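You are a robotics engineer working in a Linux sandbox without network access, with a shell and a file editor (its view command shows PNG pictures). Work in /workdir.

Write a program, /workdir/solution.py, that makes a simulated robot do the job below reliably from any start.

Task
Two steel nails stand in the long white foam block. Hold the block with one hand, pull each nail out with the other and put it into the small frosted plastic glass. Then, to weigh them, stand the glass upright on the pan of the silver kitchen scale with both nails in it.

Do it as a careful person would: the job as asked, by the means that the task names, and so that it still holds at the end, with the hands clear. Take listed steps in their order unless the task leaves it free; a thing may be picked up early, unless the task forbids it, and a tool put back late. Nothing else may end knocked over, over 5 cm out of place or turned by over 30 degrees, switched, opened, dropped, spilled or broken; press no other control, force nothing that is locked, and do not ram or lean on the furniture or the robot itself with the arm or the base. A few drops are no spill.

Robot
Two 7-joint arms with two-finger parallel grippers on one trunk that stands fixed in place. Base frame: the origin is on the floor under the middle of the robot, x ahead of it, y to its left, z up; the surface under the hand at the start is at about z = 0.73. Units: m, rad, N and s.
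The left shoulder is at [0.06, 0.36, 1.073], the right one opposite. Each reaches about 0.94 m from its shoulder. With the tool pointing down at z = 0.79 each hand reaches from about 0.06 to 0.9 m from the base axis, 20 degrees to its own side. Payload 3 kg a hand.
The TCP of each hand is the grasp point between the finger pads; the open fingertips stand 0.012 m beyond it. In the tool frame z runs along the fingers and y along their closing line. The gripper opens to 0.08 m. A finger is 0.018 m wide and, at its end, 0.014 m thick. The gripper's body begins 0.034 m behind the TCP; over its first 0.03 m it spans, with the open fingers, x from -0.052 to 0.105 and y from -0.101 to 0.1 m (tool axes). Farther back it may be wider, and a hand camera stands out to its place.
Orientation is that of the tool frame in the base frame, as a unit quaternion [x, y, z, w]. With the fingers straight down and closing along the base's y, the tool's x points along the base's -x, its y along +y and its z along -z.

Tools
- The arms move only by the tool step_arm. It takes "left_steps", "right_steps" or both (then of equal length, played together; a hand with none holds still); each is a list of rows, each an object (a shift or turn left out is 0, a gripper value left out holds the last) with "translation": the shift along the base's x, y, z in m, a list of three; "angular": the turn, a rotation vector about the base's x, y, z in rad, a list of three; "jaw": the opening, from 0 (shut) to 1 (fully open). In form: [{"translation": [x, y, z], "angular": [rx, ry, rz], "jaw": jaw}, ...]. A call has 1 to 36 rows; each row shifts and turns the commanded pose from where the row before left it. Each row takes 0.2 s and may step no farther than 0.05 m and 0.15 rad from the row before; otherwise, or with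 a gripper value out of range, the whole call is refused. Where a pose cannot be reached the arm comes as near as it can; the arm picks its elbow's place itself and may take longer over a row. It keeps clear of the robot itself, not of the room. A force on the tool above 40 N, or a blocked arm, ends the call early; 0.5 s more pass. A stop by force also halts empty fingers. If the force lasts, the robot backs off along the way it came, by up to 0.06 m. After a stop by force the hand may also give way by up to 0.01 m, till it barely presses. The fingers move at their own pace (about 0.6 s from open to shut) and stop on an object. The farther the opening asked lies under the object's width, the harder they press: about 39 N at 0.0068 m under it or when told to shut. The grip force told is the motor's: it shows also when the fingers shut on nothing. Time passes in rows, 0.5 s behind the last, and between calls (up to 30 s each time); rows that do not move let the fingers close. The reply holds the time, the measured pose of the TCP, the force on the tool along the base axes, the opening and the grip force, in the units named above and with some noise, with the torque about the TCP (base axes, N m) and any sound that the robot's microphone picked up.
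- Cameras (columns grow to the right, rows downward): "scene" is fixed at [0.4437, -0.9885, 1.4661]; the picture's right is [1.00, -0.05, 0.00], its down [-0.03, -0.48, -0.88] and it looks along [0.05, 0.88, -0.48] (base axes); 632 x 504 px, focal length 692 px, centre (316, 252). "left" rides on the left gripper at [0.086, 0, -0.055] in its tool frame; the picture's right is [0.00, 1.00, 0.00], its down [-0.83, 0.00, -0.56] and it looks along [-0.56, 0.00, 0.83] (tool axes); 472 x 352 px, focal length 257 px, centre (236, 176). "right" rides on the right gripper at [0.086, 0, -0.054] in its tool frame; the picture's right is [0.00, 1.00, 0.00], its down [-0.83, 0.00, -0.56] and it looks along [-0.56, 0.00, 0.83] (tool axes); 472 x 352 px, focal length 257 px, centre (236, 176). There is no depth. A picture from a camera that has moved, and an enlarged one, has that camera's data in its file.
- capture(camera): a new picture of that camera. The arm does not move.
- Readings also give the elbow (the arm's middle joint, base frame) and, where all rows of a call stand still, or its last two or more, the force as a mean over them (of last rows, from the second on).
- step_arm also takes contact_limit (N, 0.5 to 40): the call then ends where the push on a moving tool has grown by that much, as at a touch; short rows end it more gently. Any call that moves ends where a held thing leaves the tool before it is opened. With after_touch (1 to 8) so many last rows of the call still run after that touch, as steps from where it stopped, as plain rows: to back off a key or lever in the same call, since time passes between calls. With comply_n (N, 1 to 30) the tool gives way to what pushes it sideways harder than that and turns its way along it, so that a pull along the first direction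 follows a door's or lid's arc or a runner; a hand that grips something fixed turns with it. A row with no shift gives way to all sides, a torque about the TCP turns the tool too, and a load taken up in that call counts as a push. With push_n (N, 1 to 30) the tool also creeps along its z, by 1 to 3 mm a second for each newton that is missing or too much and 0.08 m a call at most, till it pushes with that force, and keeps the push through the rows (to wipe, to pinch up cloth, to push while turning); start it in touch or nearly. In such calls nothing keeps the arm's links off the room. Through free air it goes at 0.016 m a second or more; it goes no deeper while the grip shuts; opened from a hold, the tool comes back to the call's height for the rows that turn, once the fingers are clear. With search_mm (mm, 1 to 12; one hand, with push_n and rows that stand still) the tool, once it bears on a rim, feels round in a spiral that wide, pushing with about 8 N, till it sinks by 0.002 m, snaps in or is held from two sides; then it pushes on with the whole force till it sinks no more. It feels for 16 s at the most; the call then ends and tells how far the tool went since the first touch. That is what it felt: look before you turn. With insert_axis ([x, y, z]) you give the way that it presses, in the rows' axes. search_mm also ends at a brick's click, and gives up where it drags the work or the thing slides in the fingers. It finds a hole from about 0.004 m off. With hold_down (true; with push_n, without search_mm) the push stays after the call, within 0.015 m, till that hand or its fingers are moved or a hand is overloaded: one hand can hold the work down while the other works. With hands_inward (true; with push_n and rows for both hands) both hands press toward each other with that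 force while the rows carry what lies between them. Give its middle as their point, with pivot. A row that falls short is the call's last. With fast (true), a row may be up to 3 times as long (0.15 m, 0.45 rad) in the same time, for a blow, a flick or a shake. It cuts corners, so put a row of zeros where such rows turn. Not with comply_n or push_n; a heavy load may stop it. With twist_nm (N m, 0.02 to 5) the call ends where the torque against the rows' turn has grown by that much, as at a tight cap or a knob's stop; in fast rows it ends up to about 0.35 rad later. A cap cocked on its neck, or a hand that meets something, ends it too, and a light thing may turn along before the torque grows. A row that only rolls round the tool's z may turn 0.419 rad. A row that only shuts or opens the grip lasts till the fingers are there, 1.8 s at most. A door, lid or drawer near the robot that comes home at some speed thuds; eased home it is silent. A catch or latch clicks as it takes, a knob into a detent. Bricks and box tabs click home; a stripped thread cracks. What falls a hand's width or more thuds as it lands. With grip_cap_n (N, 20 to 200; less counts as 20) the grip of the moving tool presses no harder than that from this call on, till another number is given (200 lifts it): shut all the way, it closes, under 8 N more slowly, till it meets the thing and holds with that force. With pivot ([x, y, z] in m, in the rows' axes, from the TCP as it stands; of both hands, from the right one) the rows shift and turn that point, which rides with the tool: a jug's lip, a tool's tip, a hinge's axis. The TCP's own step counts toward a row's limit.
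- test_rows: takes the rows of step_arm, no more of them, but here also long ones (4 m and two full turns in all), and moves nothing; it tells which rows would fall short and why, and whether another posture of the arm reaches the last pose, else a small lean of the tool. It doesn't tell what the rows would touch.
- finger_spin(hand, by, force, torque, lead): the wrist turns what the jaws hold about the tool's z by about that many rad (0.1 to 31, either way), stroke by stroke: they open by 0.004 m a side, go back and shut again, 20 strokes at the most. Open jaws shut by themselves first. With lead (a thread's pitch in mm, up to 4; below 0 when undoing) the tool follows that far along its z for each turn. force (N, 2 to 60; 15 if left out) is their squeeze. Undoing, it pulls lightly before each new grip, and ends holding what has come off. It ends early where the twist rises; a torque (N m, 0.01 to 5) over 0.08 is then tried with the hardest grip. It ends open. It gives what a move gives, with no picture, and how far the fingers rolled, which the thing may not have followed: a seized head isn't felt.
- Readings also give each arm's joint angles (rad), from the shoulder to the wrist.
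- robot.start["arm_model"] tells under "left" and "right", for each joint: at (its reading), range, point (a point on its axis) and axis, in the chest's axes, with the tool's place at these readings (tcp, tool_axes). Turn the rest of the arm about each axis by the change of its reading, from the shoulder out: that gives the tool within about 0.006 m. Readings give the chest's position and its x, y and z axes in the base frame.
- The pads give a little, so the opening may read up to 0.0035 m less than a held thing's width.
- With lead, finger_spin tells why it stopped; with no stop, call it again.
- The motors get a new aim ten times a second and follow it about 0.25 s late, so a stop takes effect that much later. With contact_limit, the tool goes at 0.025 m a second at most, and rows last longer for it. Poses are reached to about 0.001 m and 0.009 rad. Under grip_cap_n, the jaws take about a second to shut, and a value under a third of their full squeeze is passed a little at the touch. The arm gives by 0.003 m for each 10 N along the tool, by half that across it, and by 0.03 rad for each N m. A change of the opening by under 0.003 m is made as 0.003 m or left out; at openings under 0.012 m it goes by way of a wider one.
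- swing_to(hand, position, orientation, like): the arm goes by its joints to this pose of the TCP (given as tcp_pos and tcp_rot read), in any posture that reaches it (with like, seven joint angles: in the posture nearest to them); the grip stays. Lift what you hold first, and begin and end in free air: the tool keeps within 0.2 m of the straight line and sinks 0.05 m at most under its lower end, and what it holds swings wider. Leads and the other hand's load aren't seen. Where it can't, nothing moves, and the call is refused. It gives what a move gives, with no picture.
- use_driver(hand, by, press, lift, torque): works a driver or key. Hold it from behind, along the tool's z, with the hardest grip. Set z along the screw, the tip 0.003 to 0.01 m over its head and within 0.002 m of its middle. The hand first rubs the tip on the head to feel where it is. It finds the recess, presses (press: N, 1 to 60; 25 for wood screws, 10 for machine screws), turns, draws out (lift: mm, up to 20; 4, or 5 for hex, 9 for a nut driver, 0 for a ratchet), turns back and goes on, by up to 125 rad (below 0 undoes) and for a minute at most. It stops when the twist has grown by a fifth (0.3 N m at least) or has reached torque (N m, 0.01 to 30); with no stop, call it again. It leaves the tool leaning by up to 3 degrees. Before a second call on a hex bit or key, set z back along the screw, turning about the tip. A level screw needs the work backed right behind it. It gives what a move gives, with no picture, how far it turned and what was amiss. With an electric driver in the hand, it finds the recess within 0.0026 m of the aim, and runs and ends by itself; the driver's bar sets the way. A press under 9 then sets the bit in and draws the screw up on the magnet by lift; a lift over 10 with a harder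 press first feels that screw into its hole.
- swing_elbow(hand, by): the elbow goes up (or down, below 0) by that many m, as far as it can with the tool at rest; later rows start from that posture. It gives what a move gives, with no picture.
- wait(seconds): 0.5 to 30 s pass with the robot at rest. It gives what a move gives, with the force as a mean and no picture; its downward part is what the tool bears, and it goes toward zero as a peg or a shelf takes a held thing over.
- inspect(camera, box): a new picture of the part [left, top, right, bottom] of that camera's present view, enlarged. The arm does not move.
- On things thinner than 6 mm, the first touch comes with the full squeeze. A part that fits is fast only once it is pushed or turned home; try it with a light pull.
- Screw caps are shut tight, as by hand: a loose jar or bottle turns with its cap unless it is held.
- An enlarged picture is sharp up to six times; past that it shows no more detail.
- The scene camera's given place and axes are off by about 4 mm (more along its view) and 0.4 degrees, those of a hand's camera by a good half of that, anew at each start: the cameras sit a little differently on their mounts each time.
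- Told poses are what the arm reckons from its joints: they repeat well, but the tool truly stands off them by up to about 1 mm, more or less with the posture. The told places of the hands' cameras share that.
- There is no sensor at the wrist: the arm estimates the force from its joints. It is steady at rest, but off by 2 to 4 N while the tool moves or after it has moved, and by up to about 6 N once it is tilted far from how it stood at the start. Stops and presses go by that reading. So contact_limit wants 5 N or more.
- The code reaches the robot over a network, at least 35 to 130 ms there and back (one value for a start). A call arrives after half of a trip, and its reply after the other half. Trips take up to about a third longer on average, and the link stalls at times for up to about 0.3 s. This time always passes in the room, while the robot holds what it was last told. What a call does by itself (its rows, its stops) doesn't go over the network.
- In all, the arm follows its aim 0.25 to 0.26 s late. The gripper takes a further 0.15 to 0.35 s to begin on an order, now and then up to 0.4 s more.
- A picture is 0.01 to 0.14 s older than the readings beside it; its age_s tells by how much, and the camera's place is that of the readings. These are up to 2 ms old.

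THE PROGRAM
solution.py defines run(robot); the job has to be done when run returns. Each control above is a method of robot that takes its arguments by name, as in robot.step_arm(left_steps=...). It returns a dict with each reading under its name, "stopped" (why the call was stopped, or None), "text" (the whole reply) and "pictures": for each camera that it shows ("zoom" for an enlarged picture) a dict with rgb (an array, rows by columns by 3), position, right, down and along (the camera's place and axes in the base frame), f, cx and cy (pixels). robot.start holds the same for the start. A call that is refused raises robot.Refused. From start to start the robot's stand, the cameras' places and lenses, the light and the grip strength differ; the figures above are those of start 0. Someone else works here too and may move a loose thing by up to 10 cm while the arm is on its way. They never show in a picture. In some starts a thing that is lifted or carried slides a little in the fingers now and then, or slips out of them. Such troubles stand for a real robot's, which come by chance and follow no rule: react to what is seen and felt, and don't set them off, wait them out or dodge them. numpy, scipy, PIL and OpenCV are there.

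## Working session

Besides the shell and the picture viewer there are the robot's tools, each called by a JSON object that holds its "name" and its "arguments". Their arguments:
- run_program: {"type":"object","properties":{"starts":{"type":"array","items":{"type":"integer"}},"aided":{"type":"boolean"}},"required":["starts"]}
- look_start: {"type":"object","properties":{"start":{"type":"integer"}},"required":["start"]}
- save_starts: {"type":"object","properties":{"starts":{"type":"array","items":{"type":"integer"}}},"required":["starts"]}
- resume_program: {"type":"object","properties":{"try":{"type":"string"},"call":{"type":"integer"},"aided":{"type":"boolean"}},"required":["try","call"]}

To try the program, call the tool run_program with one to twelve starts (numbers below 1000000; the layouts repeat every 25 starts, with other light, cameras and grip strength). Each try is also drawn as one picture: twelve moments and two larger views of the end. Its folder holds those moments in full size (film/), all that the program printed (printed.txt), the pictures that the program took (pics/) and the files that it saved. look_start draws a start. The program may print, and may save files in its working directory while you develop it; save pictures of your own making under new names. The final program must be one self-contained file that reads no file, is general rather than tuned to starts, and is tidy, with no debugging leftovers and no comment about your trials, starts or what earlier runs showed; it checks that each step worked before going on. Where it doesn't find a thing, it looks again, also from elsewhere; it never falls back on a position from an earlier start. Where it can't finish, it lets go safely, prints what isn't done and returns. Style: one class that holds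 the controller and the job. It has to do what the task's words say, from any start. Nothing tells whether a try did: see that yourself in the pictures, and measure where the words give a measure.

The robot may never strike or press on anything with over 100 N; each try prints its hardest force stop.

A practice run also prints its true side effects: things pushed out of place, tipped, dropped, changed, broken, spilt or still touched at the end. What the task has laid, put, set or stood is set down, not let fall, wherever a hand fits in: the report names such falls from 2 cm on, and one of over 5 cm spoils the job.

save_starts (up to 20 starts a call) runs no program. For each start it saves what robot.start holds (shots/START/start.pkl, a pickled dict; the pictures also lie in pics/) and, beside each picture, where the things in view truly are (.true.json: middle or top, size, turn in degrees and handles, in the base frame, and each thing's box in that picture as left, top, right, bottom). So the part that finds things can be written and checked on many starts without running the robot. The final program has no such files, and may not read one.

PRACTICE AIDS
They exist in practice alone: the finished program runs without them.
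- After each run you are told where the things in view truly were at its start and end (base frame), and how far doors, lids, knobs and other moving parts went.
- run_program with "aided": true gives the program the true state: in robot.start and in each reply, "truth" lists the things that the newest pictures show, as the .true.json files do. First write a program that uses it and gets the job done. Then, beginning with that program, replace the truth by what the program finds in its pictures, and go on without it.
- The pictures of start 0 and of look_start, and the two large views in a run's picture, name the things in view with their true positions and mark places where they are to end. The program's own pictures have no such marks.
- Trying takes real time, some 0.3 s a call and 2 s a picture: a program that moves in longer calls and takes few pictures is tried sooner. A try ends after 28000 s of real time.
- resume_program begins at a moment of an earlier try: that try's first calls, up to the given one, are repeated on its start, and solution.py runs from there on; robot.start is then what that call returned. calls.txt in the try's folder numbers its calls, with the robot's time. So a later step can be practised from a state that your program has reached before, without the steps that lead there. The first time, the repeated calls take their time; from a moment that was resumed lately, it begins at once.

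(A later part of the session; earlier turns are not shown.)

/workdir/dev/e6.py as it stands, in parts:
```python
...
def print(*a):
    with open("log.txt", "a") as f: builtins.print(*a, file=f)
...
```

```bash
cd /workdir; for d in runs/009_*; do echo == $d; grep -E "MOVED|SHORT|FAILED|  no|limit|thud|right hand" $d/log.txt | cut -c1-200 | head -12; done
```

```text
== runs/009_start10
== runs/009_start11
    no (np.float64(218.67070720383748), -10) : row 11, 13 (row 11: the arm would meet the other arm; short by 0.012 m and 0.017 rad; no clear posture reaches the last pose fro
    no (np.float64(233.67070720383748), -10) : row 11 (row 11: the arm would meet the other arm; short by 0.013 m and 0.017 rad; no clear posture reaches the last pose from he
    no (np.float64(203.67070720383748), -10) : row 13 (row 13: the arm would meet the other arm; short by 0.035 m and 0.0 rad; no clear posture reaches the last pose from here
    no (np.float64(218.67070720383748), -15) : row 11 (row 11: the arm would meet the other arm; short by 0.024 m and 0.017 rad; no clear posture reaches the last pose from he
    no (np.float64(233.67070720383748), -15) : row 11 (row 11: the arm would meet the other arm; short by 0.014 m and 0.017 rad; no clear posture reaches the last pose from he
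    no (np.float64(203.67070720383748), -15) : row 12, 13 (row 12: the arm would meet the other arm; short by 0.034 m and 0.0 rad; no clear posture reaches the last pose from 
    no (np.float64(218.67070720383748), -20) : row 11 (row 11: the arm would meet the other arm; short by 0.032 m and 0.035 rad; no clear posture reaches the last pose from he
    no (np.float64(233.67070720383748), -20) : row 11 (row 11: the arm would meet the other arm; short by 0.014 m and 0.017 rad; another posture of the arm reaches the last po
    no (np.float64(203.67070720383748), -20) : row 11, 12, 13 (row 11: the arm would meet the other arm; short by 0.018 m and 0.017 rad; no clear posture reaches the last pose
    no (np.float64(218.67070720383748), -25) : row 11, 13 (row 11: the arm would meet the other arm; short by 0.037 m and 0.052 rad; no clear posture reaches the last pose fro
    no (np.float64(233.67070720383748), -25) : row 11, 13 (row 11: the arm would meet the other arm; short by 0.015 m and 0.035 rad; no clear posture reaches the last pose fro
    no (np.float64(203.67070720383748), -25) : row 11, 12, 13 (row 11: the arm would meet the other arm; short by 0.034 m and 0.035 rad; no clear posture reaches the last pose
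== runs/009_start12
    no (np.float64(215.84091636940906), 0) : row 12 (row 12: the arm would meet the other arm; short by 0.012 m and 0.0 rad; no clear posture reaches the last pose from here
    no (np.float64(230.84091636940906), 0) : row 12 (row 12: the arm would meet the other arm; short by 0.012 m and 0.0 rad; no clear posture reaches the last pose from here
    no (np.float64(200.84091636940906), 0) : row 12 (row 12: the arm would meet the other arm; short by 0.012 m and 0.0 rad; no clear posture reaches the last pose from here
    no (np.float64(215.84091636940906), -5) : row 12 (row 12: the arm would meet the other arm; short by 0.012 m and 0.0 rad; no clear posture reaches the last pose from here
    no (np.float64(230.84091636940906), -5) : row 12 (row 12: the arm would meet the other arm; short by 0.012 m and 0.0 rad; no clear posture reaches the last pose from here
    no (np.float64(200.84091636940906), -5) : row 12 (row 12: the arm would meet the other arm; short by 0.036 m and 0.0 rad; no clear posture reaches the last pose from here
    no (np.float64(215.84091636940906), -10) : row 12 (row 12: the arm would meet the other arm; short by 0.024 m and 0.0 rad; no clear posture reaches the last pose from here
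    no (np.float64(230.84091636940906), -10) : row 10, 12 (row 10: the arm would meet the other arm; short by 0.011 m and 0.017 rad; no clear posture reaches the last pose fro
    no (np.float64(200.84091636940906), -10) : row 12 (row 12: the arm would meet the other arm; short by 0.035 m and 0.0 rad; no clear posture reaches the last pose from here
    no (np.float64(215.84091636940906), -15) : row 10, 11, 12 (row 10: the arm would meet the other arm; short by 0.014 m and 0.017 rad; no clear posture reaches the last pose
    no (np.float64(230.84091636940906), -15) : row 10, 12 (row 10: the arm would meet the other arm; short by 0.014 m and 0.017 rad; no clear posture reaches the last pose fro
    no (np.float64(200.84091636940906), -15) : row 11, 12 (row 11: the arm would meet the other arm; short by 0.012 m and 0.0 rad; no clear posture reaches the last pose from 
== runs/009_start7
== runs/009_start8
    no (np.float64(218.67070720383748), -10) : row 11, 13 (row 11: the arm would meet the other arm; short by 0.008 m and 0.0 rad; no clear posture reaches the last pose from 
    no (np.float64(233.67070720383748), -10) : row 11 (row 11: the arm would meet the other arm; short by 0.011 m and 0.017 rad; no clear posture reaches the last pose from he
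    no (np.float64(203.67070720383748), -10) : row 13 (row 13: the arm would meet the other arm; short by 0.035 m and 0.0 rad; no clear posture reaches the last pose from here
    no (np.float64(218.67070720383748), -15) : row 11 (row 11: the arm would meet the other arm; short by 0.021 m and 0.017 rad; no clear posture reaches the last pose from he
    no (np.float64(233.67070720383748), -15) : row 11 (row 11: the arm would meet the other arm; short by 0.012 m and 0.017 rad; no clear posture reaches the last pose from he
    no (np.float64(203.67070720383748), -15) : row 12, 13 (row 12: the arm would meet the other arm; short by 0.034 m and 0.0 rad; no clear posture reaches the last pose from 
    no (np.float64(218.67070720383748), -20) : row 11 (row 11: the arm would meet the other arm; short by 0.03 m and 0.035 rad; no clear posture reaches the last pose from her
    no (np.float64(233.67070720383748), -20) : row 11 (row 11: the arm would meet the other arm; short by 0.013 m and 0.017 rad; another posture of the arm reaches the last po
    no (np.float64(203.67070720383748), -20) : row 11, 12, 13 (row 11: the arm would meet the other arm; short by 0.015 m and 0.017 rad; no clear posture reaches the last pose
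    no (np.float64(218.67070720383748), -25) : row 11, 13 (row 11: the arm would meet the other arm; short by 0.036 m and 0.052 rad; no clear posture reaches the last pose fro
    no (np.float64(233.67070720383748), -25) : row 11, 12, 13 (row 11: the arm would meet the other arm; short by 0.013 m and 0.017 rad; no clear posture reaches the last pose
    no (np.float64(203.67070720383748), -25) : row 11, 12, 13 (row 11: the arm would meet the other arm; short by 0.033 m and 0.035 rad; no clear posture reaches the last pose
== runs/009_start9
    no (np.float64(215.84091636940906), 0) : row 12 (row 12: the arm would meet the other arm; short by 0.024 m and 0.0 rad; no clear posture reaches the last pose from here
    no (np.float64(230.84091636940906), 0) : row 12 (row 12: the arm would meet the other arm; short by 0.022 m and 0.0 rad; no clear posture reaches the last pose from here
    no (np.float64(200.84091636940906), 0) : row 12 (row 12: the arm would meet the other arm; short by 0.024 m and 0.0 rad; another posture of the arm reaches the last pose
    no (np.float64(215.84091636940906), -5) : row 12 (row 12: the arm would meet the other arm; short by 0.012 m and 0.0 rad; no clear posture reaches the last pose from here
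```

```bash
cd /workdir && for s in 8 11 12 9 7 10; do grep "jaw 0.046" runs/009_start$s/log.txt | cut -c1-330; done; echo; grep -v "  no" runs/009_start9/log.txt | sed -n 6,40p | sed -e 's/block [^;]*;//' | cut -c1-230; grep "  no" runs/009_start9/log.txt | wc -l
```

```text
11.7 left jaw 0.046 at [0.6401 0.1501 0.8067] w 0.0444 g 1.7 stopped in row 2 (left hand): the held thing left the tool; the commanded pose is now the measured one  | block [0.75, 0.151, 0.776] y-180 t0; glass [0.75, 0.0, 0.763] y90 t0; nail [0.702, 0.153, 0.835] y-180 t0; nail [0.795, 0.153, 0.835] y-180 t0
11.1 left jaw 0.046 at [0.6402 0.1498 0.8066] w 0.0395 g 6.9 stopped in row 2 (left hand): the held thing left the tool; the commanded pose is now the measured one ['heard: pop, pop'] | block [0.75, 0.15, 0.777] y-180 t0; glass [0.75, 0.0, 0.763] y90 t0; nail [0.795, 0.152, 0.833] y-180 t0
11.8 left jaw 0.046 at [0.6401 0.1001 0.8058] w 0.0386 g 7.6 stopped in row 2 (left hand): the held thing left the tool; the commanded pose is now the measured one ['heard: pop, pop'] | block [0.75, 0.1, 0.777] y-180 t0; glass [0.75, -0.05, 0.763] y90 t0; nail [0.702, 0.102, 0.833] y180 t0; nail [0.795, 0.102, 0.833] y-180 t0
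11.5 left jaw 0.046 at [0.6405 0.1004 0.8058] w 0.0464 g 1.4   | block [0.75, 0.101, 0.777] y-180 t0; glass [0.75, -0.05, 0.763] y90 t0; nail [0.702, 0.104, 0.835] y-180 t0; nail [0.795, 0.103, 0.835] y-180 t0
11.3 left jaw 0.046 at [0.6396 0.0507 0.806 ] w 0.0446 g 2.0 stopped in row 2 (left hand): the held thing left the tool; the commanded pose is now the measured one  | block [0.75, 0.05, 0.776] y180 t0; glass [0.75, -0.1, 0.763] y90 t0; nail [0.702, 0.054, 0.835] y180 t0; nail [0.795, 0.052, 0.835] y180 t0
12.8 left jaw 0.046 at [0.6398 0.0499 0.8061] w 0.0444 g 2.9 stopped in row 2 (left hand): the held thing left the tool; the commanded pose is now the measured one  | block [0.75, 0.05, 0.777] y180 t0; glass [0.75, -0.1, 0.763] y90 t0; nail [0.702, 0.053, 0.835] y180 t0; nail [0.795, 0.052, 0.835] y180 t0

14.5 right go [231.  -5.]  at [0.7008 0.1037 0.9305] w 0.024 g 0.0   |  glass [0.75, -0.05, 0.763] y90 t0; nail [0.701, 0.103, 0.835] y180 t0; nail [0.795, 0.102, 0.835] y180 t0
16.9 right go [231.  -5.]  at [0.7009 0.1034 0.8586] w 0.024 g 0.2   |  glass [0.75, -0.05, 0.763] y90 t0; nail [0.701, 0.104, 0.835] y180 t0; nail [0.795, 0.103, 0.835] y180 t0
18.4 right jaw 0 at [0.7009 0.1033 0.8582] w 0.0026 g 28.9   |  glass [0.75, -0.05, 0.763] y90 t0; nail [0.702, 0.104, 0.835] y180 t0; nail [0.795, 0.102, 0.835] y180 t0
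19.8 right go [231.  -5.]  at [0.7011 0.1024 0.8652] w 0.0026 g 28.3  ['heard: pop'] |  glass [0.75, -0.05, 0.763] y90 t0; nail [0.702, 0.103, 0.842] y179 t0; nail [0.795, 0.102, 0.835] y180 t0
21.2 right go [231.  -5.]  at [0.7007 0.1037 0.9001] w 0.0026 g 29.4   |  glass [0.75, -0.05, 0.763] y90 t0; nail [0.701, 0.104, 0.877] y179 t0; nail [0.795, 0.102, 0.835] y180 t0
22.7 right go [204.   2.]  at [ 0.7503 -0.0504  0.8996] w 0.0026 g 28.8   |  glass [0.75, -0.05, 0.763] y90 t0; nail [0.748, -0.051, 0.876] y152 t7; nail [0.795, 0.103, 0.835] y180 t0
23.6 right go [204.   2.]  at [ 0.7503 -0.0504  0.8702] w 0.0026 g 28.6   |  glass [0.75, -0.05, 0.763] y90 t0; nail [0.748, -0.052, 0.847] y152 t7; nail [0.795, 0.103, 0.835] y180 t0
25.2 right go [204.   2.]  at [ 0.7497 -0.0494  0.8024] w 0.0026 g 29.0   |  glass [0.75, -0.05, 0.763] y90 t0; nail [0.748, -0.051, 0.779] y151 t7; nail [0.795, 0.103, 0.835] y180 t0
26.8 right jaw 0.0125 at [ 0.7497 -0.0495  0.8024] w 0.0126 g 0.1   |  glass [0.75, -0.05, 0.763] y90 t0; nail [0.76, -0.044, 0.768] y147 t24; nail [0.795, 0.103, 0.835] y180 t0
28.6 right go [204.   2.]  at [ 0.7498 -0.0498  0.8997] w 0.0126 g 0.1   |  glass [0.75, -0.05, 0.763] y90 t0; nail [0.76, -0.044, 0.768] y147 t24; nail [0.795, 0.102, 0.835] y180 t0
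31.0 right go [212. -25.]  at [0.7959 0.1011 0.9298] w 0.0236 g 0.0   |  glass [0.75, -0.05, 0.763] y90 t0; nail [0.795, 0.102, 0.835] y180 t0; nail [0.76, -0.044, 0.768] y147 t24
33.1 right go [212. -25.]  at [0.7944 0.1031 0.8591] w 0.0236 g 0.0   |  glass [0.75, -0.05, 0.763] y90 t0; nail [0.795, 0.102, 0.835] y180 t0; nail [0.76, -0.044, 0.768] y147 t24
34.7 right jaw 0 at [0.7945 0.103  0.859 ] w 0.0024 g 29.5   |  glass [0.75, -0.05, 0.763] y90 t0; nail [0.795, 0.103, 0.835] y-180 t0; nail [0.76, -0.044, 0.768] y147 t24
36.0 right go [212. -25.]  at [0.795  0.1026 0.8656] w 0.0024 g 29.4  ['heard: pop'] |  glass [0.75, -0.05, 0.763] y90 t0; nail [0.795, 0.102, 0.842] y-179 t0; nail [0.76, -0.044, 0.768] y147 t24
37.4 right go [212. -25.]  at [0.7948 0.1019 0.8997] w 0.0024 g 29.6   |  glass [0.75, -0.05, 0.763] y90 t0; nail [0.795, 0.102, 0.875] y-178 t0; nail [0.76, -0.044, 0.768] y147 t24
38.8 right go [204. -18.]  at [ 0.7492 -0.05    0.9004] w 0.0024 g 29.4   |  glass [0.75, -0.05, 0.763] y90 t0; nail [0.747, -0.052, 0.876] y175 t7; nail [0.76, -0.044, 0.768] y147 t24
39.5 right go [204. -18.]  at [ 0.7508 -0.0494  0.8703] w 0.0024 g 29.2   |  glass [0.75, -0.05, 0.763] y90 t0; nail [0.748, -0.051, 0.846] y175 t7; nail [0.76, -0.044, 0.768] y147 t24
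41.1 right go [204. -18.]  at [ 0.7505 -0.0508  0.8016] w 0.0024 g 29.4   |  glass [0.75, -0.05, 0.763] y90 t0; nail [0.748, -0.052, 0.778] y176 t7; nail [0.76, -0.044, 0.768] y147 t24
42.6 right jaw 0.0125 at [ 0.7505 -0.0508  0.8016] w 0.0124 g 0.1   |  glass [0.751, -0.05, 0.763] y90 t0; nail [0.76, -0.048, 0.767] y175 t27; nail [0.761, -0.043, 0.768] y146 t24
44.2 right go [204. -18.]  at [ 0.7491 -0.0499  0.9002] w 0.0124 g 0.0   |  glass [0.751, -0.05, 0.763] y90 t0; nail [0.761, -0.043, 0.768] y146 t24; nail [0.76, -0.048, 0.767] y175 t27
45.8 left jaw 0.08 at [0.6406 0.1006 0.8062] w 0.08 g 0.1   |  glass [0.751, -0.05, 0.763] y90 t0; nail [0.761, -0.043, 0.768] y146 t24; nail [0.76, -0.048, 0.767] y175 t27
48.4 left go [0. 0.]  at [0.4996 0.3302 0.9993] w 0.08 g 0.2   |  glass [0.751, -0.05, 0.763] y90 t0; nail [0.761, -0.043, 0.768] y146 t24; nail [0.76, -0.048, 0.767] y175 t27
54.5 right go [0. 0.]  at [ 0.6794 -0.0997  0.9702] w 0.08 g 0.1   |  glass [0.751, -0.05, 0.763] y90 t0; nail [0.76, -0.048, 0.767] y175 t27; nail [0.761, -0.043, 0.768] y146 t24
55.9 right go [0. 0.]  at [ 0.7506 -0.0499  0.9   ] w 0.08 g 0.1   |  glass [0.751, -0.05, 0.763] y90 t0; nail [0.761, -0.043, 0.768] y146 t24; nail [0.76, -0.048, 0.767] y175 t27
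57.0 right go [ 0. -0.]  at [ 0.7511 -0.0509  0.8297] w 0.08 g 0.1   |  glass [0.751, -0.05, 0.763] y90 t0; nail [0.761, -0.043, 0.768] y146 t24; nail [0.76, -0.048, 0.767] y175 t27
58.3 right go [ 0. -0.]  at [ 0.7517 -0.0497  0.7826] w 0.08 g 0.0   |  glass [0.751, -0.05, 0.763] y90 t0; nail [0.76, -0.048, 0.767] y175 t27; nail [0.761, -0.043, 0.768] y146 t24
59.9 right jaw 0.06 at [ 0.7516 -0.0497  0.7825] w 0.06 g 0.0   |  glass [0.751, -0.05, 0.763] y90 t0; nail [0.76, -0.048, 0.767] y175 t27; nail [0.761, -0.043, 0.768] y146 t24
61.5 right jaw 0.053 at [ 0.7517 -0.0496  0.7827] w 0.0552 g 10.3   |  glass [0.751, -0.05, 0.763] y90 t0; nail [0.76, -0.048, 0.767] y174 t27; nail [0.761, -0.044, 0.768] y146 t24
62.8 right go [ 0. -0.]  at [ 0.7514 -0.0506  0.8131] w 0.0552 g 10.6   |  glass [0.751, -0.051, 0.794] y90 t0; nail [0.76, -0.05, 0.797] y174 t27; nail [0.761, -0.045, 0.798] y146 t24
65.2 right go [ 0. -0.]  at [ 0.5806 -0.0143  0.8132] w 0.0552 g 10.9   |  glass [0.58, -0.014, 0.794] y90 t0; nail [0.589, -0.013, 0.797] y173 t27; nail [0.59, -0.008, 0.798] y146 t24
67.6 right go [ 0. -0.]  at [0.4118 0.0204 0.8135] w 0.0552 g 10.6   |  glass [0.411, 0.02, 0.794] y90 t0; nail [0.421, 0.022, 0.798] y173 t26; nail [0.421, 0.026, 0.799] y146 t24
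68.3 right go [ 0. -0.]  at [0.4121 0.0192 0.8135] w 0.0552 g 10.9   |  glass [0.411, 0.019, 0.794] y90 t1; nail [0.421, 0.021, 0.798] y173 t26; nail [0.422, 0.025, 0.799] y146 t24
69.7 right go [ 0. -0.]  at [0.4125 0.0204 0.8008] w 0.0552 g 10.6   |  glass [0.412, 0.02, 0.781] y90 t0; nail [0.421, 0.022, 0.785] y173 t27; nail [0.422, 0.026, 0.786] y146 t24
71.3 right jaw 0.08 at [0.4125 0.0204 0.8008] w 0.08 g 0.1   |  glass [0.412, 0.02, 0.781] y90 t0; nail [0.421, 0.022, 0.785] y173 t27; nail [0.422, 0.026, 0.786] y146 t24
73.0 right go [ 0. -0.]  at [0.4118 0.0197 0.9196] w 0.08 g 0.0   |  glass [0.412, 0.02, 0.781] y90 t0; nail [0.422, 0.026, 0.786] y146 t24; nail [0.421, 0.022, 0.785] y173 t27
4
```

```bash
cd /workdir && ls && ls dev runs | head -80 && cat dev/e6.py
```

```text
dev
pics
runs
shots
solution.py
start0
summ.py
view
dev:
base.py
e1.py
e2.py
e3.py
e4.py
e5.py
e6.py
fmt.sh
last.sh
mont.py

runs:
003_start0
004_start0
005_start4
006_start4
007_start4
008_start0
008_start1
008_start2
008_start3
008_start5
008_start6
009_start10
009_start11
009_start12
009_start7
009_start8
009_start9
import builtins
import numpy as np
from scipy.spatial.transform import Rotation as Rot
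def print(*a):
    with open("log.txt", "a") as f: builtins.print(*a, file=f)
DOWN = np.diag([-1.0, 1.0, -1.0])
SH = {'left': np.array([0.06, 0.36]), 'right': np.array([0.06, -0.36])}
SIDE = {'left': 1, 'right': -1}
def frame(yaw, lean):
    return Rot.from_euler('ZY', [yaw, -lean], degrees=True).as_matrix() @ DOWN
class A:
    def __init__(s, robot):
        s.robot = robot; s.last = robot.start; s.att = {'left': (0, 0), 'right': (0, 0)}; s.known = {}; s.note()
    def note(s):
        for t in s.last.get('truth', []):
            n = t['name']
            if 'centre' in t and any(w in n for w in ('foam', 'glass', 'scale')):
                o = s.known.get(n)
                if o and np.linalg.norm(np.subtract(o['centre'], t['centre'])) > 0.008 and not getattr(s, 'carry', False):
                    print('   MOVED', n, o['centre'], '->', t['centre'], t.get('yaw'), t.get('tilt'))
            s.known[n] = t
    def pose(s, h):
        return np.array(s.last[h+'_tcp_pos']), Rot.from_quat(s.last[h+'_tcp_rot']).as_matrix()
    def rows(s, h, way, step=0.04, jaw=None):
        p, R = s.pose(h); a = np.array(s.att[h], float); out = []
        for q, b in way:
            q = np.array(q, float); b = a if b is None else np.array(b, float)
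            n = max(1, int(np.ceil(max(np.linalg.norm(q-p)/step, np.linalg.norm(b-a)/7.5))))
            for k in range(1, n+1):
                Q = frame(*(a+(b-a)*k/n))
                row = {'translation': ((q-p)/n).tolist(), 'angular': Rot.from_matrix(Q@R.T).as_rotvec().tolist()}
                if jaw is not None: row['jaw'] = jaw/0.08
                out.append(row); R = Q
            p, a = q, b
        return out, p, a
    def log(s, h, what):
        r = s.last; p, R = s.pose(h)
        th = '; '.join(f"{t['name'].split()[-1]} {t['centre']} y{t['yaw']:.0f} t{t['tilt']}" for t in r.get('truth', []) if any(w in t['name'] for w in ('foam', 'nail', 'glass')))
        heard = [l for l in r['text'].split('\n') if 'heard' in l]
        print(f"{r['clock']} {h} {what} at {p.round(4)} w {r[h+'_gripper_width']} g {r[h+'_grip_force']} {r['stopped'] or ''} {heard or ''} | {th}")
    def go(s, h, way, step=0.04, jaw=None, **kw):
        rows, p, a = s.rows(h, way, step, jaw)
        for i in range(0, len(rows), 36):
            s.last = s.robot.step_arm(**{h+'_steps': rows[i:i+36]}, **kw)
            if s.last['stopped']: break
        s.note()
        e = np.linalg.norm(s.pose(h)[0]-p)
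        s.log(h, f'go {a.round(0)} ' + (f'SHORT {e:.3f}' if e > 0.004 else ''))
        R = s.pose(h)[1]; yaw = np.degrees(np.arctan2(-R[0, 1], R[1, 1])); yaw += 360*round((a[0]-yaw)/360)
        lean = np.degrees(np.arctan2(-R[2, 0], -R[2, 2]))
        s.att[h] = (yaw, lean)
        if e > 0.004:
            if s.last['stopped'] and 'left the tool' in s.last['stopped']: return s.go(h, way[-1:], step, jaw, **kw)
            raise RuntimeError('short')
    def jaw(s, h, w, n=3):
        s.last = s.robot.step_arm(**{h+'_steps': [{'jaw': w/0.08}]*n}); s.note(); s.log(h, f'jaw {w}')
    def can(s, h, way):
        t = s.robot.test_rows(**{h+'_steps': s.rows(h, way)[0][:36]})['text']
        if 'every row' not in t: print('    no', way[-1][1], t[t.find(':'):][:130])
        return 'every row' in t
def run(robot):
    try: job(robot)
    except RuntimeError as e: print('FAILED', e)
def job(robot):
    c = A(robot); H, P = 'left', 'right'
    blk = lambda: c.known['polystyrene foam block']
    gl = lambda: np.array(c.known['frosted plastic glass']['centre'])
    flip = -180*SIDE[P]
    c.go(P, [([0.62, -0.25, 1.0], (flip+20, 0))])
    offs = [np.array([-0.049, 0.003]), np.array([0.045, 0.002])]
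    for _ in range(3):
        b = np.array(blk()['centre']); yaw = (blk()['yaw'] + 90) % 180 - 90
        u = np.array([np.cos(np.radians(yaw)), np.sin(np.radians(yaw)), 0]); v = np.cross([0, 0, 1], u)
        g = b + u*(-0.11); g[2] = 0.806
        c.go(H, [(g - 0.05*u + [0, 0, 0.13], (yaw, 35))], jaw=0.08)
        c.go(H, [(g - 0.025*u + [0, 0, 0.045], None)])
        if np.linalg.norm(np.array(blk()['centre']) - b) < 0.004: break
    c.go(H, [(g, None)], step=0.02)
    c.jaw(H, 0.046)
    for k in (0, 1):
        n = b + u*offs[k][0] + v*offs[k][1]
        d = n[:2] - SH[P]; dist = np.linalg.norm(d); head = np.degrees(np.arctan2(d[1], d[0]))
        for lean, dh in [(l, dh) for l in range(0, 51, 5) for dh in (0, 15, -15)]:
            if 0.719 + 0.207*np.sin(np.radians(lean)) + 0.088*np.cos(np.radians(lean)) < dist + 0.015: continue
            att = (head + dh + flip, -lean)
            way = [([n[0], n[1], 0.93], att), ([n[0], n[1], 0.859], att)]
            if c.can(P, way): break
        else: raise RuntimeError('no way')
        c.go(P, way[:1], jaw=0.024); c.go(P, way[1:], step=0.02)
        c.jaw(P, 0)
        c.go(P, [([n[0], n[1], 0.865], None)], step=0.002)
        c.go(P, [([n[0], n[1], 0.90], None)], step=0.01)
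        for _ in range(3):
            p = gl(); d = p[:2] - SH[P]
            a2 = (np.degrees(np.arctan2(d[1], d[0])) + flip, -lean + 7)
            c.go(P, [([p[0], p[1], 0.90], a2)])
            c.go(P, [([p[0], p[1], 0.87], a2)])
            if np.linalg.norm(gl() - p) < 0.004: break
        c.go(P, [([p[0], p[1], 0.802], a2)], step=0.015)
        c.jaw(P, 0.0125)
        c.go(P, [([p[0], p[1], 0.90], a2)], step=0.02)
    c.jaw(H, 0.08)
    c.go(H, [(g - 0.04*u + [0, 0, 0.06], None), ([0.5, 0.33, 1.0], (0, 0))])
    c.go(P, [([0.68, p[1]-0.05, 0.97], (0, 0))], jaw=0.08)
    for _ in range(3):
        p = gl()
        c.go(P, [([p[0], p[1], 0.90], (0, 0))])
        c.go(P, [([p[0], p[1], 0.83], None)])
        if np.linalg.norm(gl() - p) < 0.004: break
    c.go(P, [([p[0], p[1], 0.783], None)], step=0.015)
    c.jaw(P, 0.060); c.jaw(P, 0.053)
    c.carry = True
    c.go(P, [([p[0], p[1], 0.813], None)], step=0.01)
    s = c.known['kitchen scale pan']['top']
    c.go(P, [([(s[0]+p[0])/2, (s[1]+p[1])/2, 0.813], None)], step=0.02)
    for _ in range(2):
        s = c.known['kitchen scale pan']['top']
        c.go(P, [([s[0], s[1], 0.813], None)], step=0.02)
    c.go(P, [([s[0], s[1], 0.8015], None)], step=0.004)
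    c.jaw(P, 0.08)
    c.go(P, [([s[0], s[1], 0.92], None)], step=0.02)
```

```bash
cd /workdir && cat dev/e5.py && cat dev/mont.py dev/last.sh dev/fmt.sh
```

```text
SH = {'left': np.array([0.06, 0.36]), 'right': np.array([0.06, -0.36])}
class A(Ctl):
    def __init__(s, robot):
        super().__init__(robot); s.known = {}; s.note(robot.start)
    def note(s, r):
        for t in r.get('truth', []):
            n = t['name']
            if 'centre' in t and n != 'steel nail' and 'cube' not in n and 'bowl' not in n:
                o = s.known.get(n)
                if o and np.linalg.norm(np.subtract(o['centre'], t['centre'])) > 0.006:
                    print('   MOVED', n, o['centre'], '->', t['centre'], t.get('yaw'), t.get('tilt'))
            s.known[n] = t
    def move(s, *a, **k):
        r = super().move(*a, **k); s.note(r); brief(r); return r
    def nails(s):
        return sorted([np.array(t['centre']) for t in things(s.last, 'nail')], key=lambda p: p[0])
def run(robot):
    c = A(robot)
    blk = lambda: c.known['polystyrene foam block']
    gl = lambda: np.array(c.known['frosted plastic glass']['centre'])
    c.move('right', [0.55, -0.25, 1.0])
    spin(c, 'left', [0.68, 0.33, 1.0], -np.pi)
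    c.note(robot.capture(camera='left'))
    offs = [np.array([-0.049, 0.003]), np.array([0.045, 0.002])]
    for k in (0, 1):
        for _ in range(3):
            b = np.array(blk()['centre']); yaw = (blk()['yaw'] + 90) % 180 - 90
            u = np.array([np.cos(np.radians(yaw)), np.sin(np.radians(yaw)), 0]); v = np.cross([0, 0, 1], u)
            g = b + u*(-0.11 + 0.05*k); g[2] = 0.803
            R = orient2(yaw, 35)
            c.move('right', g - 0.05*u + [0, 0, 0.13], R, jaw=1)
            c.move('right', g - 0.025*u + [0, 0, 0.045], R)
            if np.linalg.norm(np.array(blk()['centre']) - b) < 0.004: break
        c.move('right', g, R, step=0.02)
        c.move('right', jaw=0.046/0.08, n=4)
        n = b + u*offs[k][0] + v*offs[k][1]
        R = orient2(yaw - 20, 12*k, True)
        c.move('left', [n[0], n[1], 0.93], R, jaw=0.3)
        c.move('left', [n[0], n[1], 0.857], R, step=0.02)
        c.move('left', jaw=0, n=3)

        c.move('left', [n[0], n[1], 0.865], step=0.002)
        c.move('left', [n[0], n[1], 0.90], step=0.01)
        c.move('right', jaw=1, n=2)
        c.move('right', g - 0.04*u + [0, 0, 0.05])
        c.move('right', [0.42, -0.22, 0.98], orient2(0, 0))
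        for _ in range(3):
            p = gl(); d = p[:2] - SH['left']; dist = np.linalg.norm(d); d /= dist
            lean = float(np.clip((dist - 0.74)*250, 12, 45))
            Rg = orient2(np.degrees(np.arctan2(d[1], d[0])), lean, True)
            ax = Rg @ R.T @ np.array([0, 0, -1.0])
            tip = np.array([p[0], p[1], 0.742]) + np.append(ax[:2], 0)*0.059*0.7
            tcp = tip - ax*0.059
            c.move('left', [tcp[0], tcp[1], 0.90], Rg)
            c.move('left', [tcp[0], tcp[1], 0.87], Rg)
            if np.linalg.norm(gl() - p) < 0.004: break

        c.move('left', tcp, step=0.015)
        c.move('left', jaw=0.013/0.08, n=3)
        c.move('left', tcp + [0, 0, 0.07], step=0.02)

        c.move('left', [0.68, 0.33, 1.0], orient2(0, 0, True), jaw=1)
    for _ in range(3):
        p = gl()
        c.move('right', [p[0], p[1], 0.90], orient2(0, 0), jaw=1)
        c.move('right', [p[0], p[1], 0.83], orient2(0, 0), jaw=1)
        if np.linalg.norm(gl() - p) < 0.004: break

    c.move('right', [p[0], p[1], 0.783], step=0.015)
    for w in (0.060, 0.056, 0.053, 0.050):
        r = c.move('right', jaw=w/0.08, n=3)
        if r['right_grip_force'] > 5: break
    c.move('right', [p[0], p[1], 0.813], step=0.01)

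    s = c.known['kitchen scale pan']['top']
    c.move('right', [(s[0]+p[0])/2, (s[1]+p[1])/2, 0.813], step=0.02)
    s = c.known['kitchen scale pan']['top']
    c.move('right', [s[0], s[1], 0.813], step=0.02)
    s = c.known['kitchen scale pan']['top']
    c.move('right', [s[0], s[1], 0.813], step=0.02)
    c.move('right', [s[0], s[1], 0.8015], step=0.004)
    c.move('right', jaw=1, n=3)
    c.move('right', [s[0], s[1], 0.92], step=0.02)

import sys
from PIL import Image, ImageDraw
def mont(files, out, cols=4, scale=1.0):
    ims=[Image.open(f).convert('RGB') for f in files]
    w=int(max(i.width for i in ims)*scale); h=int(max(i.height for i in ims)*scale)
    rows=(len(ims)+cols-1)//cols
    M=Image.new('RGB',(w*min(cols,len(ims)),h*rows))
    for k,(i,f) in enumerate(zip(ims,files)):
        i=i.resize((int(i.width*scale),int(i.height*scale)),Image.LANCZOS)
        ImageDraw.Draw(i).text((3,3),'/'.join(f.split('/')[-3:]).replace('/pics',''),fill=(255,255,0))
        M.paste(i,(w*(k%cols),h*(k//cols)))
    M.save(out)
if __name__=='__main__':
    mont(sys.argv[4:], sys.argv[1], int(sys.argv[2]), float(sys.argv[3]))
d=$(ls -d /workdir/runs/* | tail -1); echo $d
cat $d/log.txt | sed -e 's/sz\[[^]]*\]//g' -e 's/glass \[[^;]*;//' | cut -c1-${1:-200}
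cat $1/log.txt | sed -e 's/sz\[[^]]*\]//g' -e 's/real.*//' -e 's/ang [0-9.]*//' | awk '/^move/{printf "%s", $0; next}{print}' | sed -e 's/  */ /g' -e 's/stop None//' -e 's/the commanded pose is now the measured one//'
```

View /workdir/start0/pics/000_scene.png

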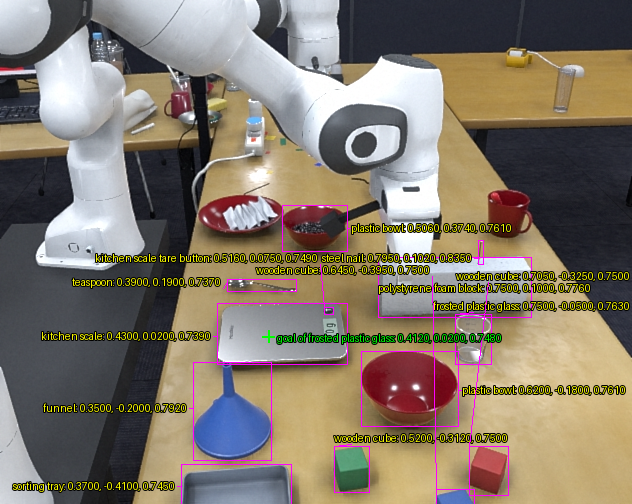

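```bash
cd /workdir && python3 dev/mont.py view/m.png 4 0.8 $(for s in 0 1 2 3 4 5; do echo shots/$s/pics/000_left.png shots/$s/pics/000_right.png; done) && ls shots/0 shots/0/pics && cat shots/0/pics/000_right.json && python3 -c "
import json;d=json.load(open('shots/0/pics/000_scene.true.json'));print(json.dumps(d)[:3500])"
```

```text
shots/0:
pics
start.pkl

shots/0/pics:
000_left.json
000_left.png
000_left.true.json
000_right.json
000_right.png
000_right.true.json
000_scene.json
000_scene.png
000_scene.true.json
{"position": [0.5122, -0.1549, 1.0334], "right": [-0.0022, 1.0, 0.0017], "down": [0.8267, 0.0008, 0.5625], "along": [0.5625, 0.0026, -0.8268], "f": 257.3, "cx": 236.0, "cy": 176.0, "age_s": 0.047}{"time_s": 0.0, "things": [{"name": "polystyrene foam block", "centre": [0.75, 0.1, 0.776], "size": [0.272, 0.05, 0.093], "yaw": -180.0, "tilt": 0, "foot_top_z": [0.73, 0.823], "box": [378, 257, 531, 317]}, {"name": "frosted plastic glass", "centre": [0.75, -0.05, 0.763], "size": [0.058, 0.058, 0.066], "yaw": 90.0, "tilt": 0, "foot_top_z": [0.73, 0.796], "box": [455, 314, 491, 364]}, {"name": "kitchen scale pan", "top": [0.412, 0.02, 0.748], "size": [0.146, 0.14], "yaw": 90.0}, {"name": "plastic bowl", "centre": [0.62, -0.18, 0.761], "size": [0.144, 0.144, 0.061], "yaw": 90.0, "tilt": 0, "foot_top_z": [0.73, 0.791], "box": [361, 351, 458, 426]}, {"name": "wooden cube", "centre": [0.52, -0.312, 0.75], "size": [0.04, 0.04, 0.04], "yaw": 98.0, "tilt": 0, "foot_top_z": [0.73, 0.77], "box": [334, 446, 369, 492]}, {"name": "wooden cube", "centre": [0.705, -0.325, 0.75], "size": [0.04, 0.04, 0.04], "yaw": 60.0, "tilt": 0, "foot_top_z": [0.73, 0.77], "box": [469, 446, 508, 495]}, {"name": "steel nail", "centre": [0.701, 0.103, 0.835], "size": [0.005, 0.005, 0.073], "yaw": -180.0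, "tilt": 0, "foot_top_z": [0.798, 0.871]}, {"name": "funnel", "centre": [0.35, -0.2, 0.792], "size": [0.135, 0.115, 0.125], "yaw": 110.0, "tilt": 0, "foot_top_z": [0.73, 0.855], "box": [193, 362, 271, 460]}, {"name": "plastic bowl", "centre": [0.506, 0.374, 0.761], "size": [0.144, 0.144, 0.061], "yaw": 90.0, "tilt": 0, "foot_top_z": [0.73, 0.791], "box": [282, 205, 347, 251]}, {"name": "wooden cube", "centre": [0.645, -0.395, 0.75], "size": [0.04, 0.04, 0.04], "yaw": 102.0, "tilt": 0, "foot_top_z": [0.73, 0.77], "box": [436, 489, 474, 504]}, {"name": "kitchen scale tare button", "centre": [0.516, 0.075, 0.749], "handles": [[0.516, 0.075, 0.751]], "moves": "slides", "axis": [0.0, 0.0, -1.0], "now": -0.0, "shut_open": [0.0, 0.002], "box": [324, 307, 333, 314]}, {"name": "kitchen scale", "centre": [0.43, 0.02, 0.739], "size": [0.17, 0.22, 0.018], "yaw": 90.0, "tilt": 0, "foot_top_z": [0.73, 0.748], "box": [217, 303, 347, 364]}, {"name": "teaspoon", "centre": [0.39, 0.19, 0.737], "size": [0.14, 0.029, 0.014], "yaw": 170.0, "tilt": 0, "foot_top_z": [0.73, 0.744], "handles": [[0.409, 0.187, 0.737]], "box": [227, 279, 296, 291]}, {"name": "steel nail", "centre": [0.795, 0.102, 0.835], "size": [0.005, 0.005, 0.073], "yaw": -180.0, "tilt": 0, "foot_top_z": [0.798, 0.871], "box": [478, 240, 483, 264]}, {"name": "wooden cube", "centre": [0.615, -0.455, 0.75], "size": [0.04, 0.04, 0.04], "yaw": 117.0, "tilt": 0, "foot_top_z": [0.73, 0.77]}, {"name": "sorting tray", "centre": [0.37, -0.41, 0.745], "size": [0.2, 0.14, 0.03], "yaw": 93.0, "tilt": 0, "foot_top_z": [0.73, 0.76], "box": [181, 464, 291, 504]}]}
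```

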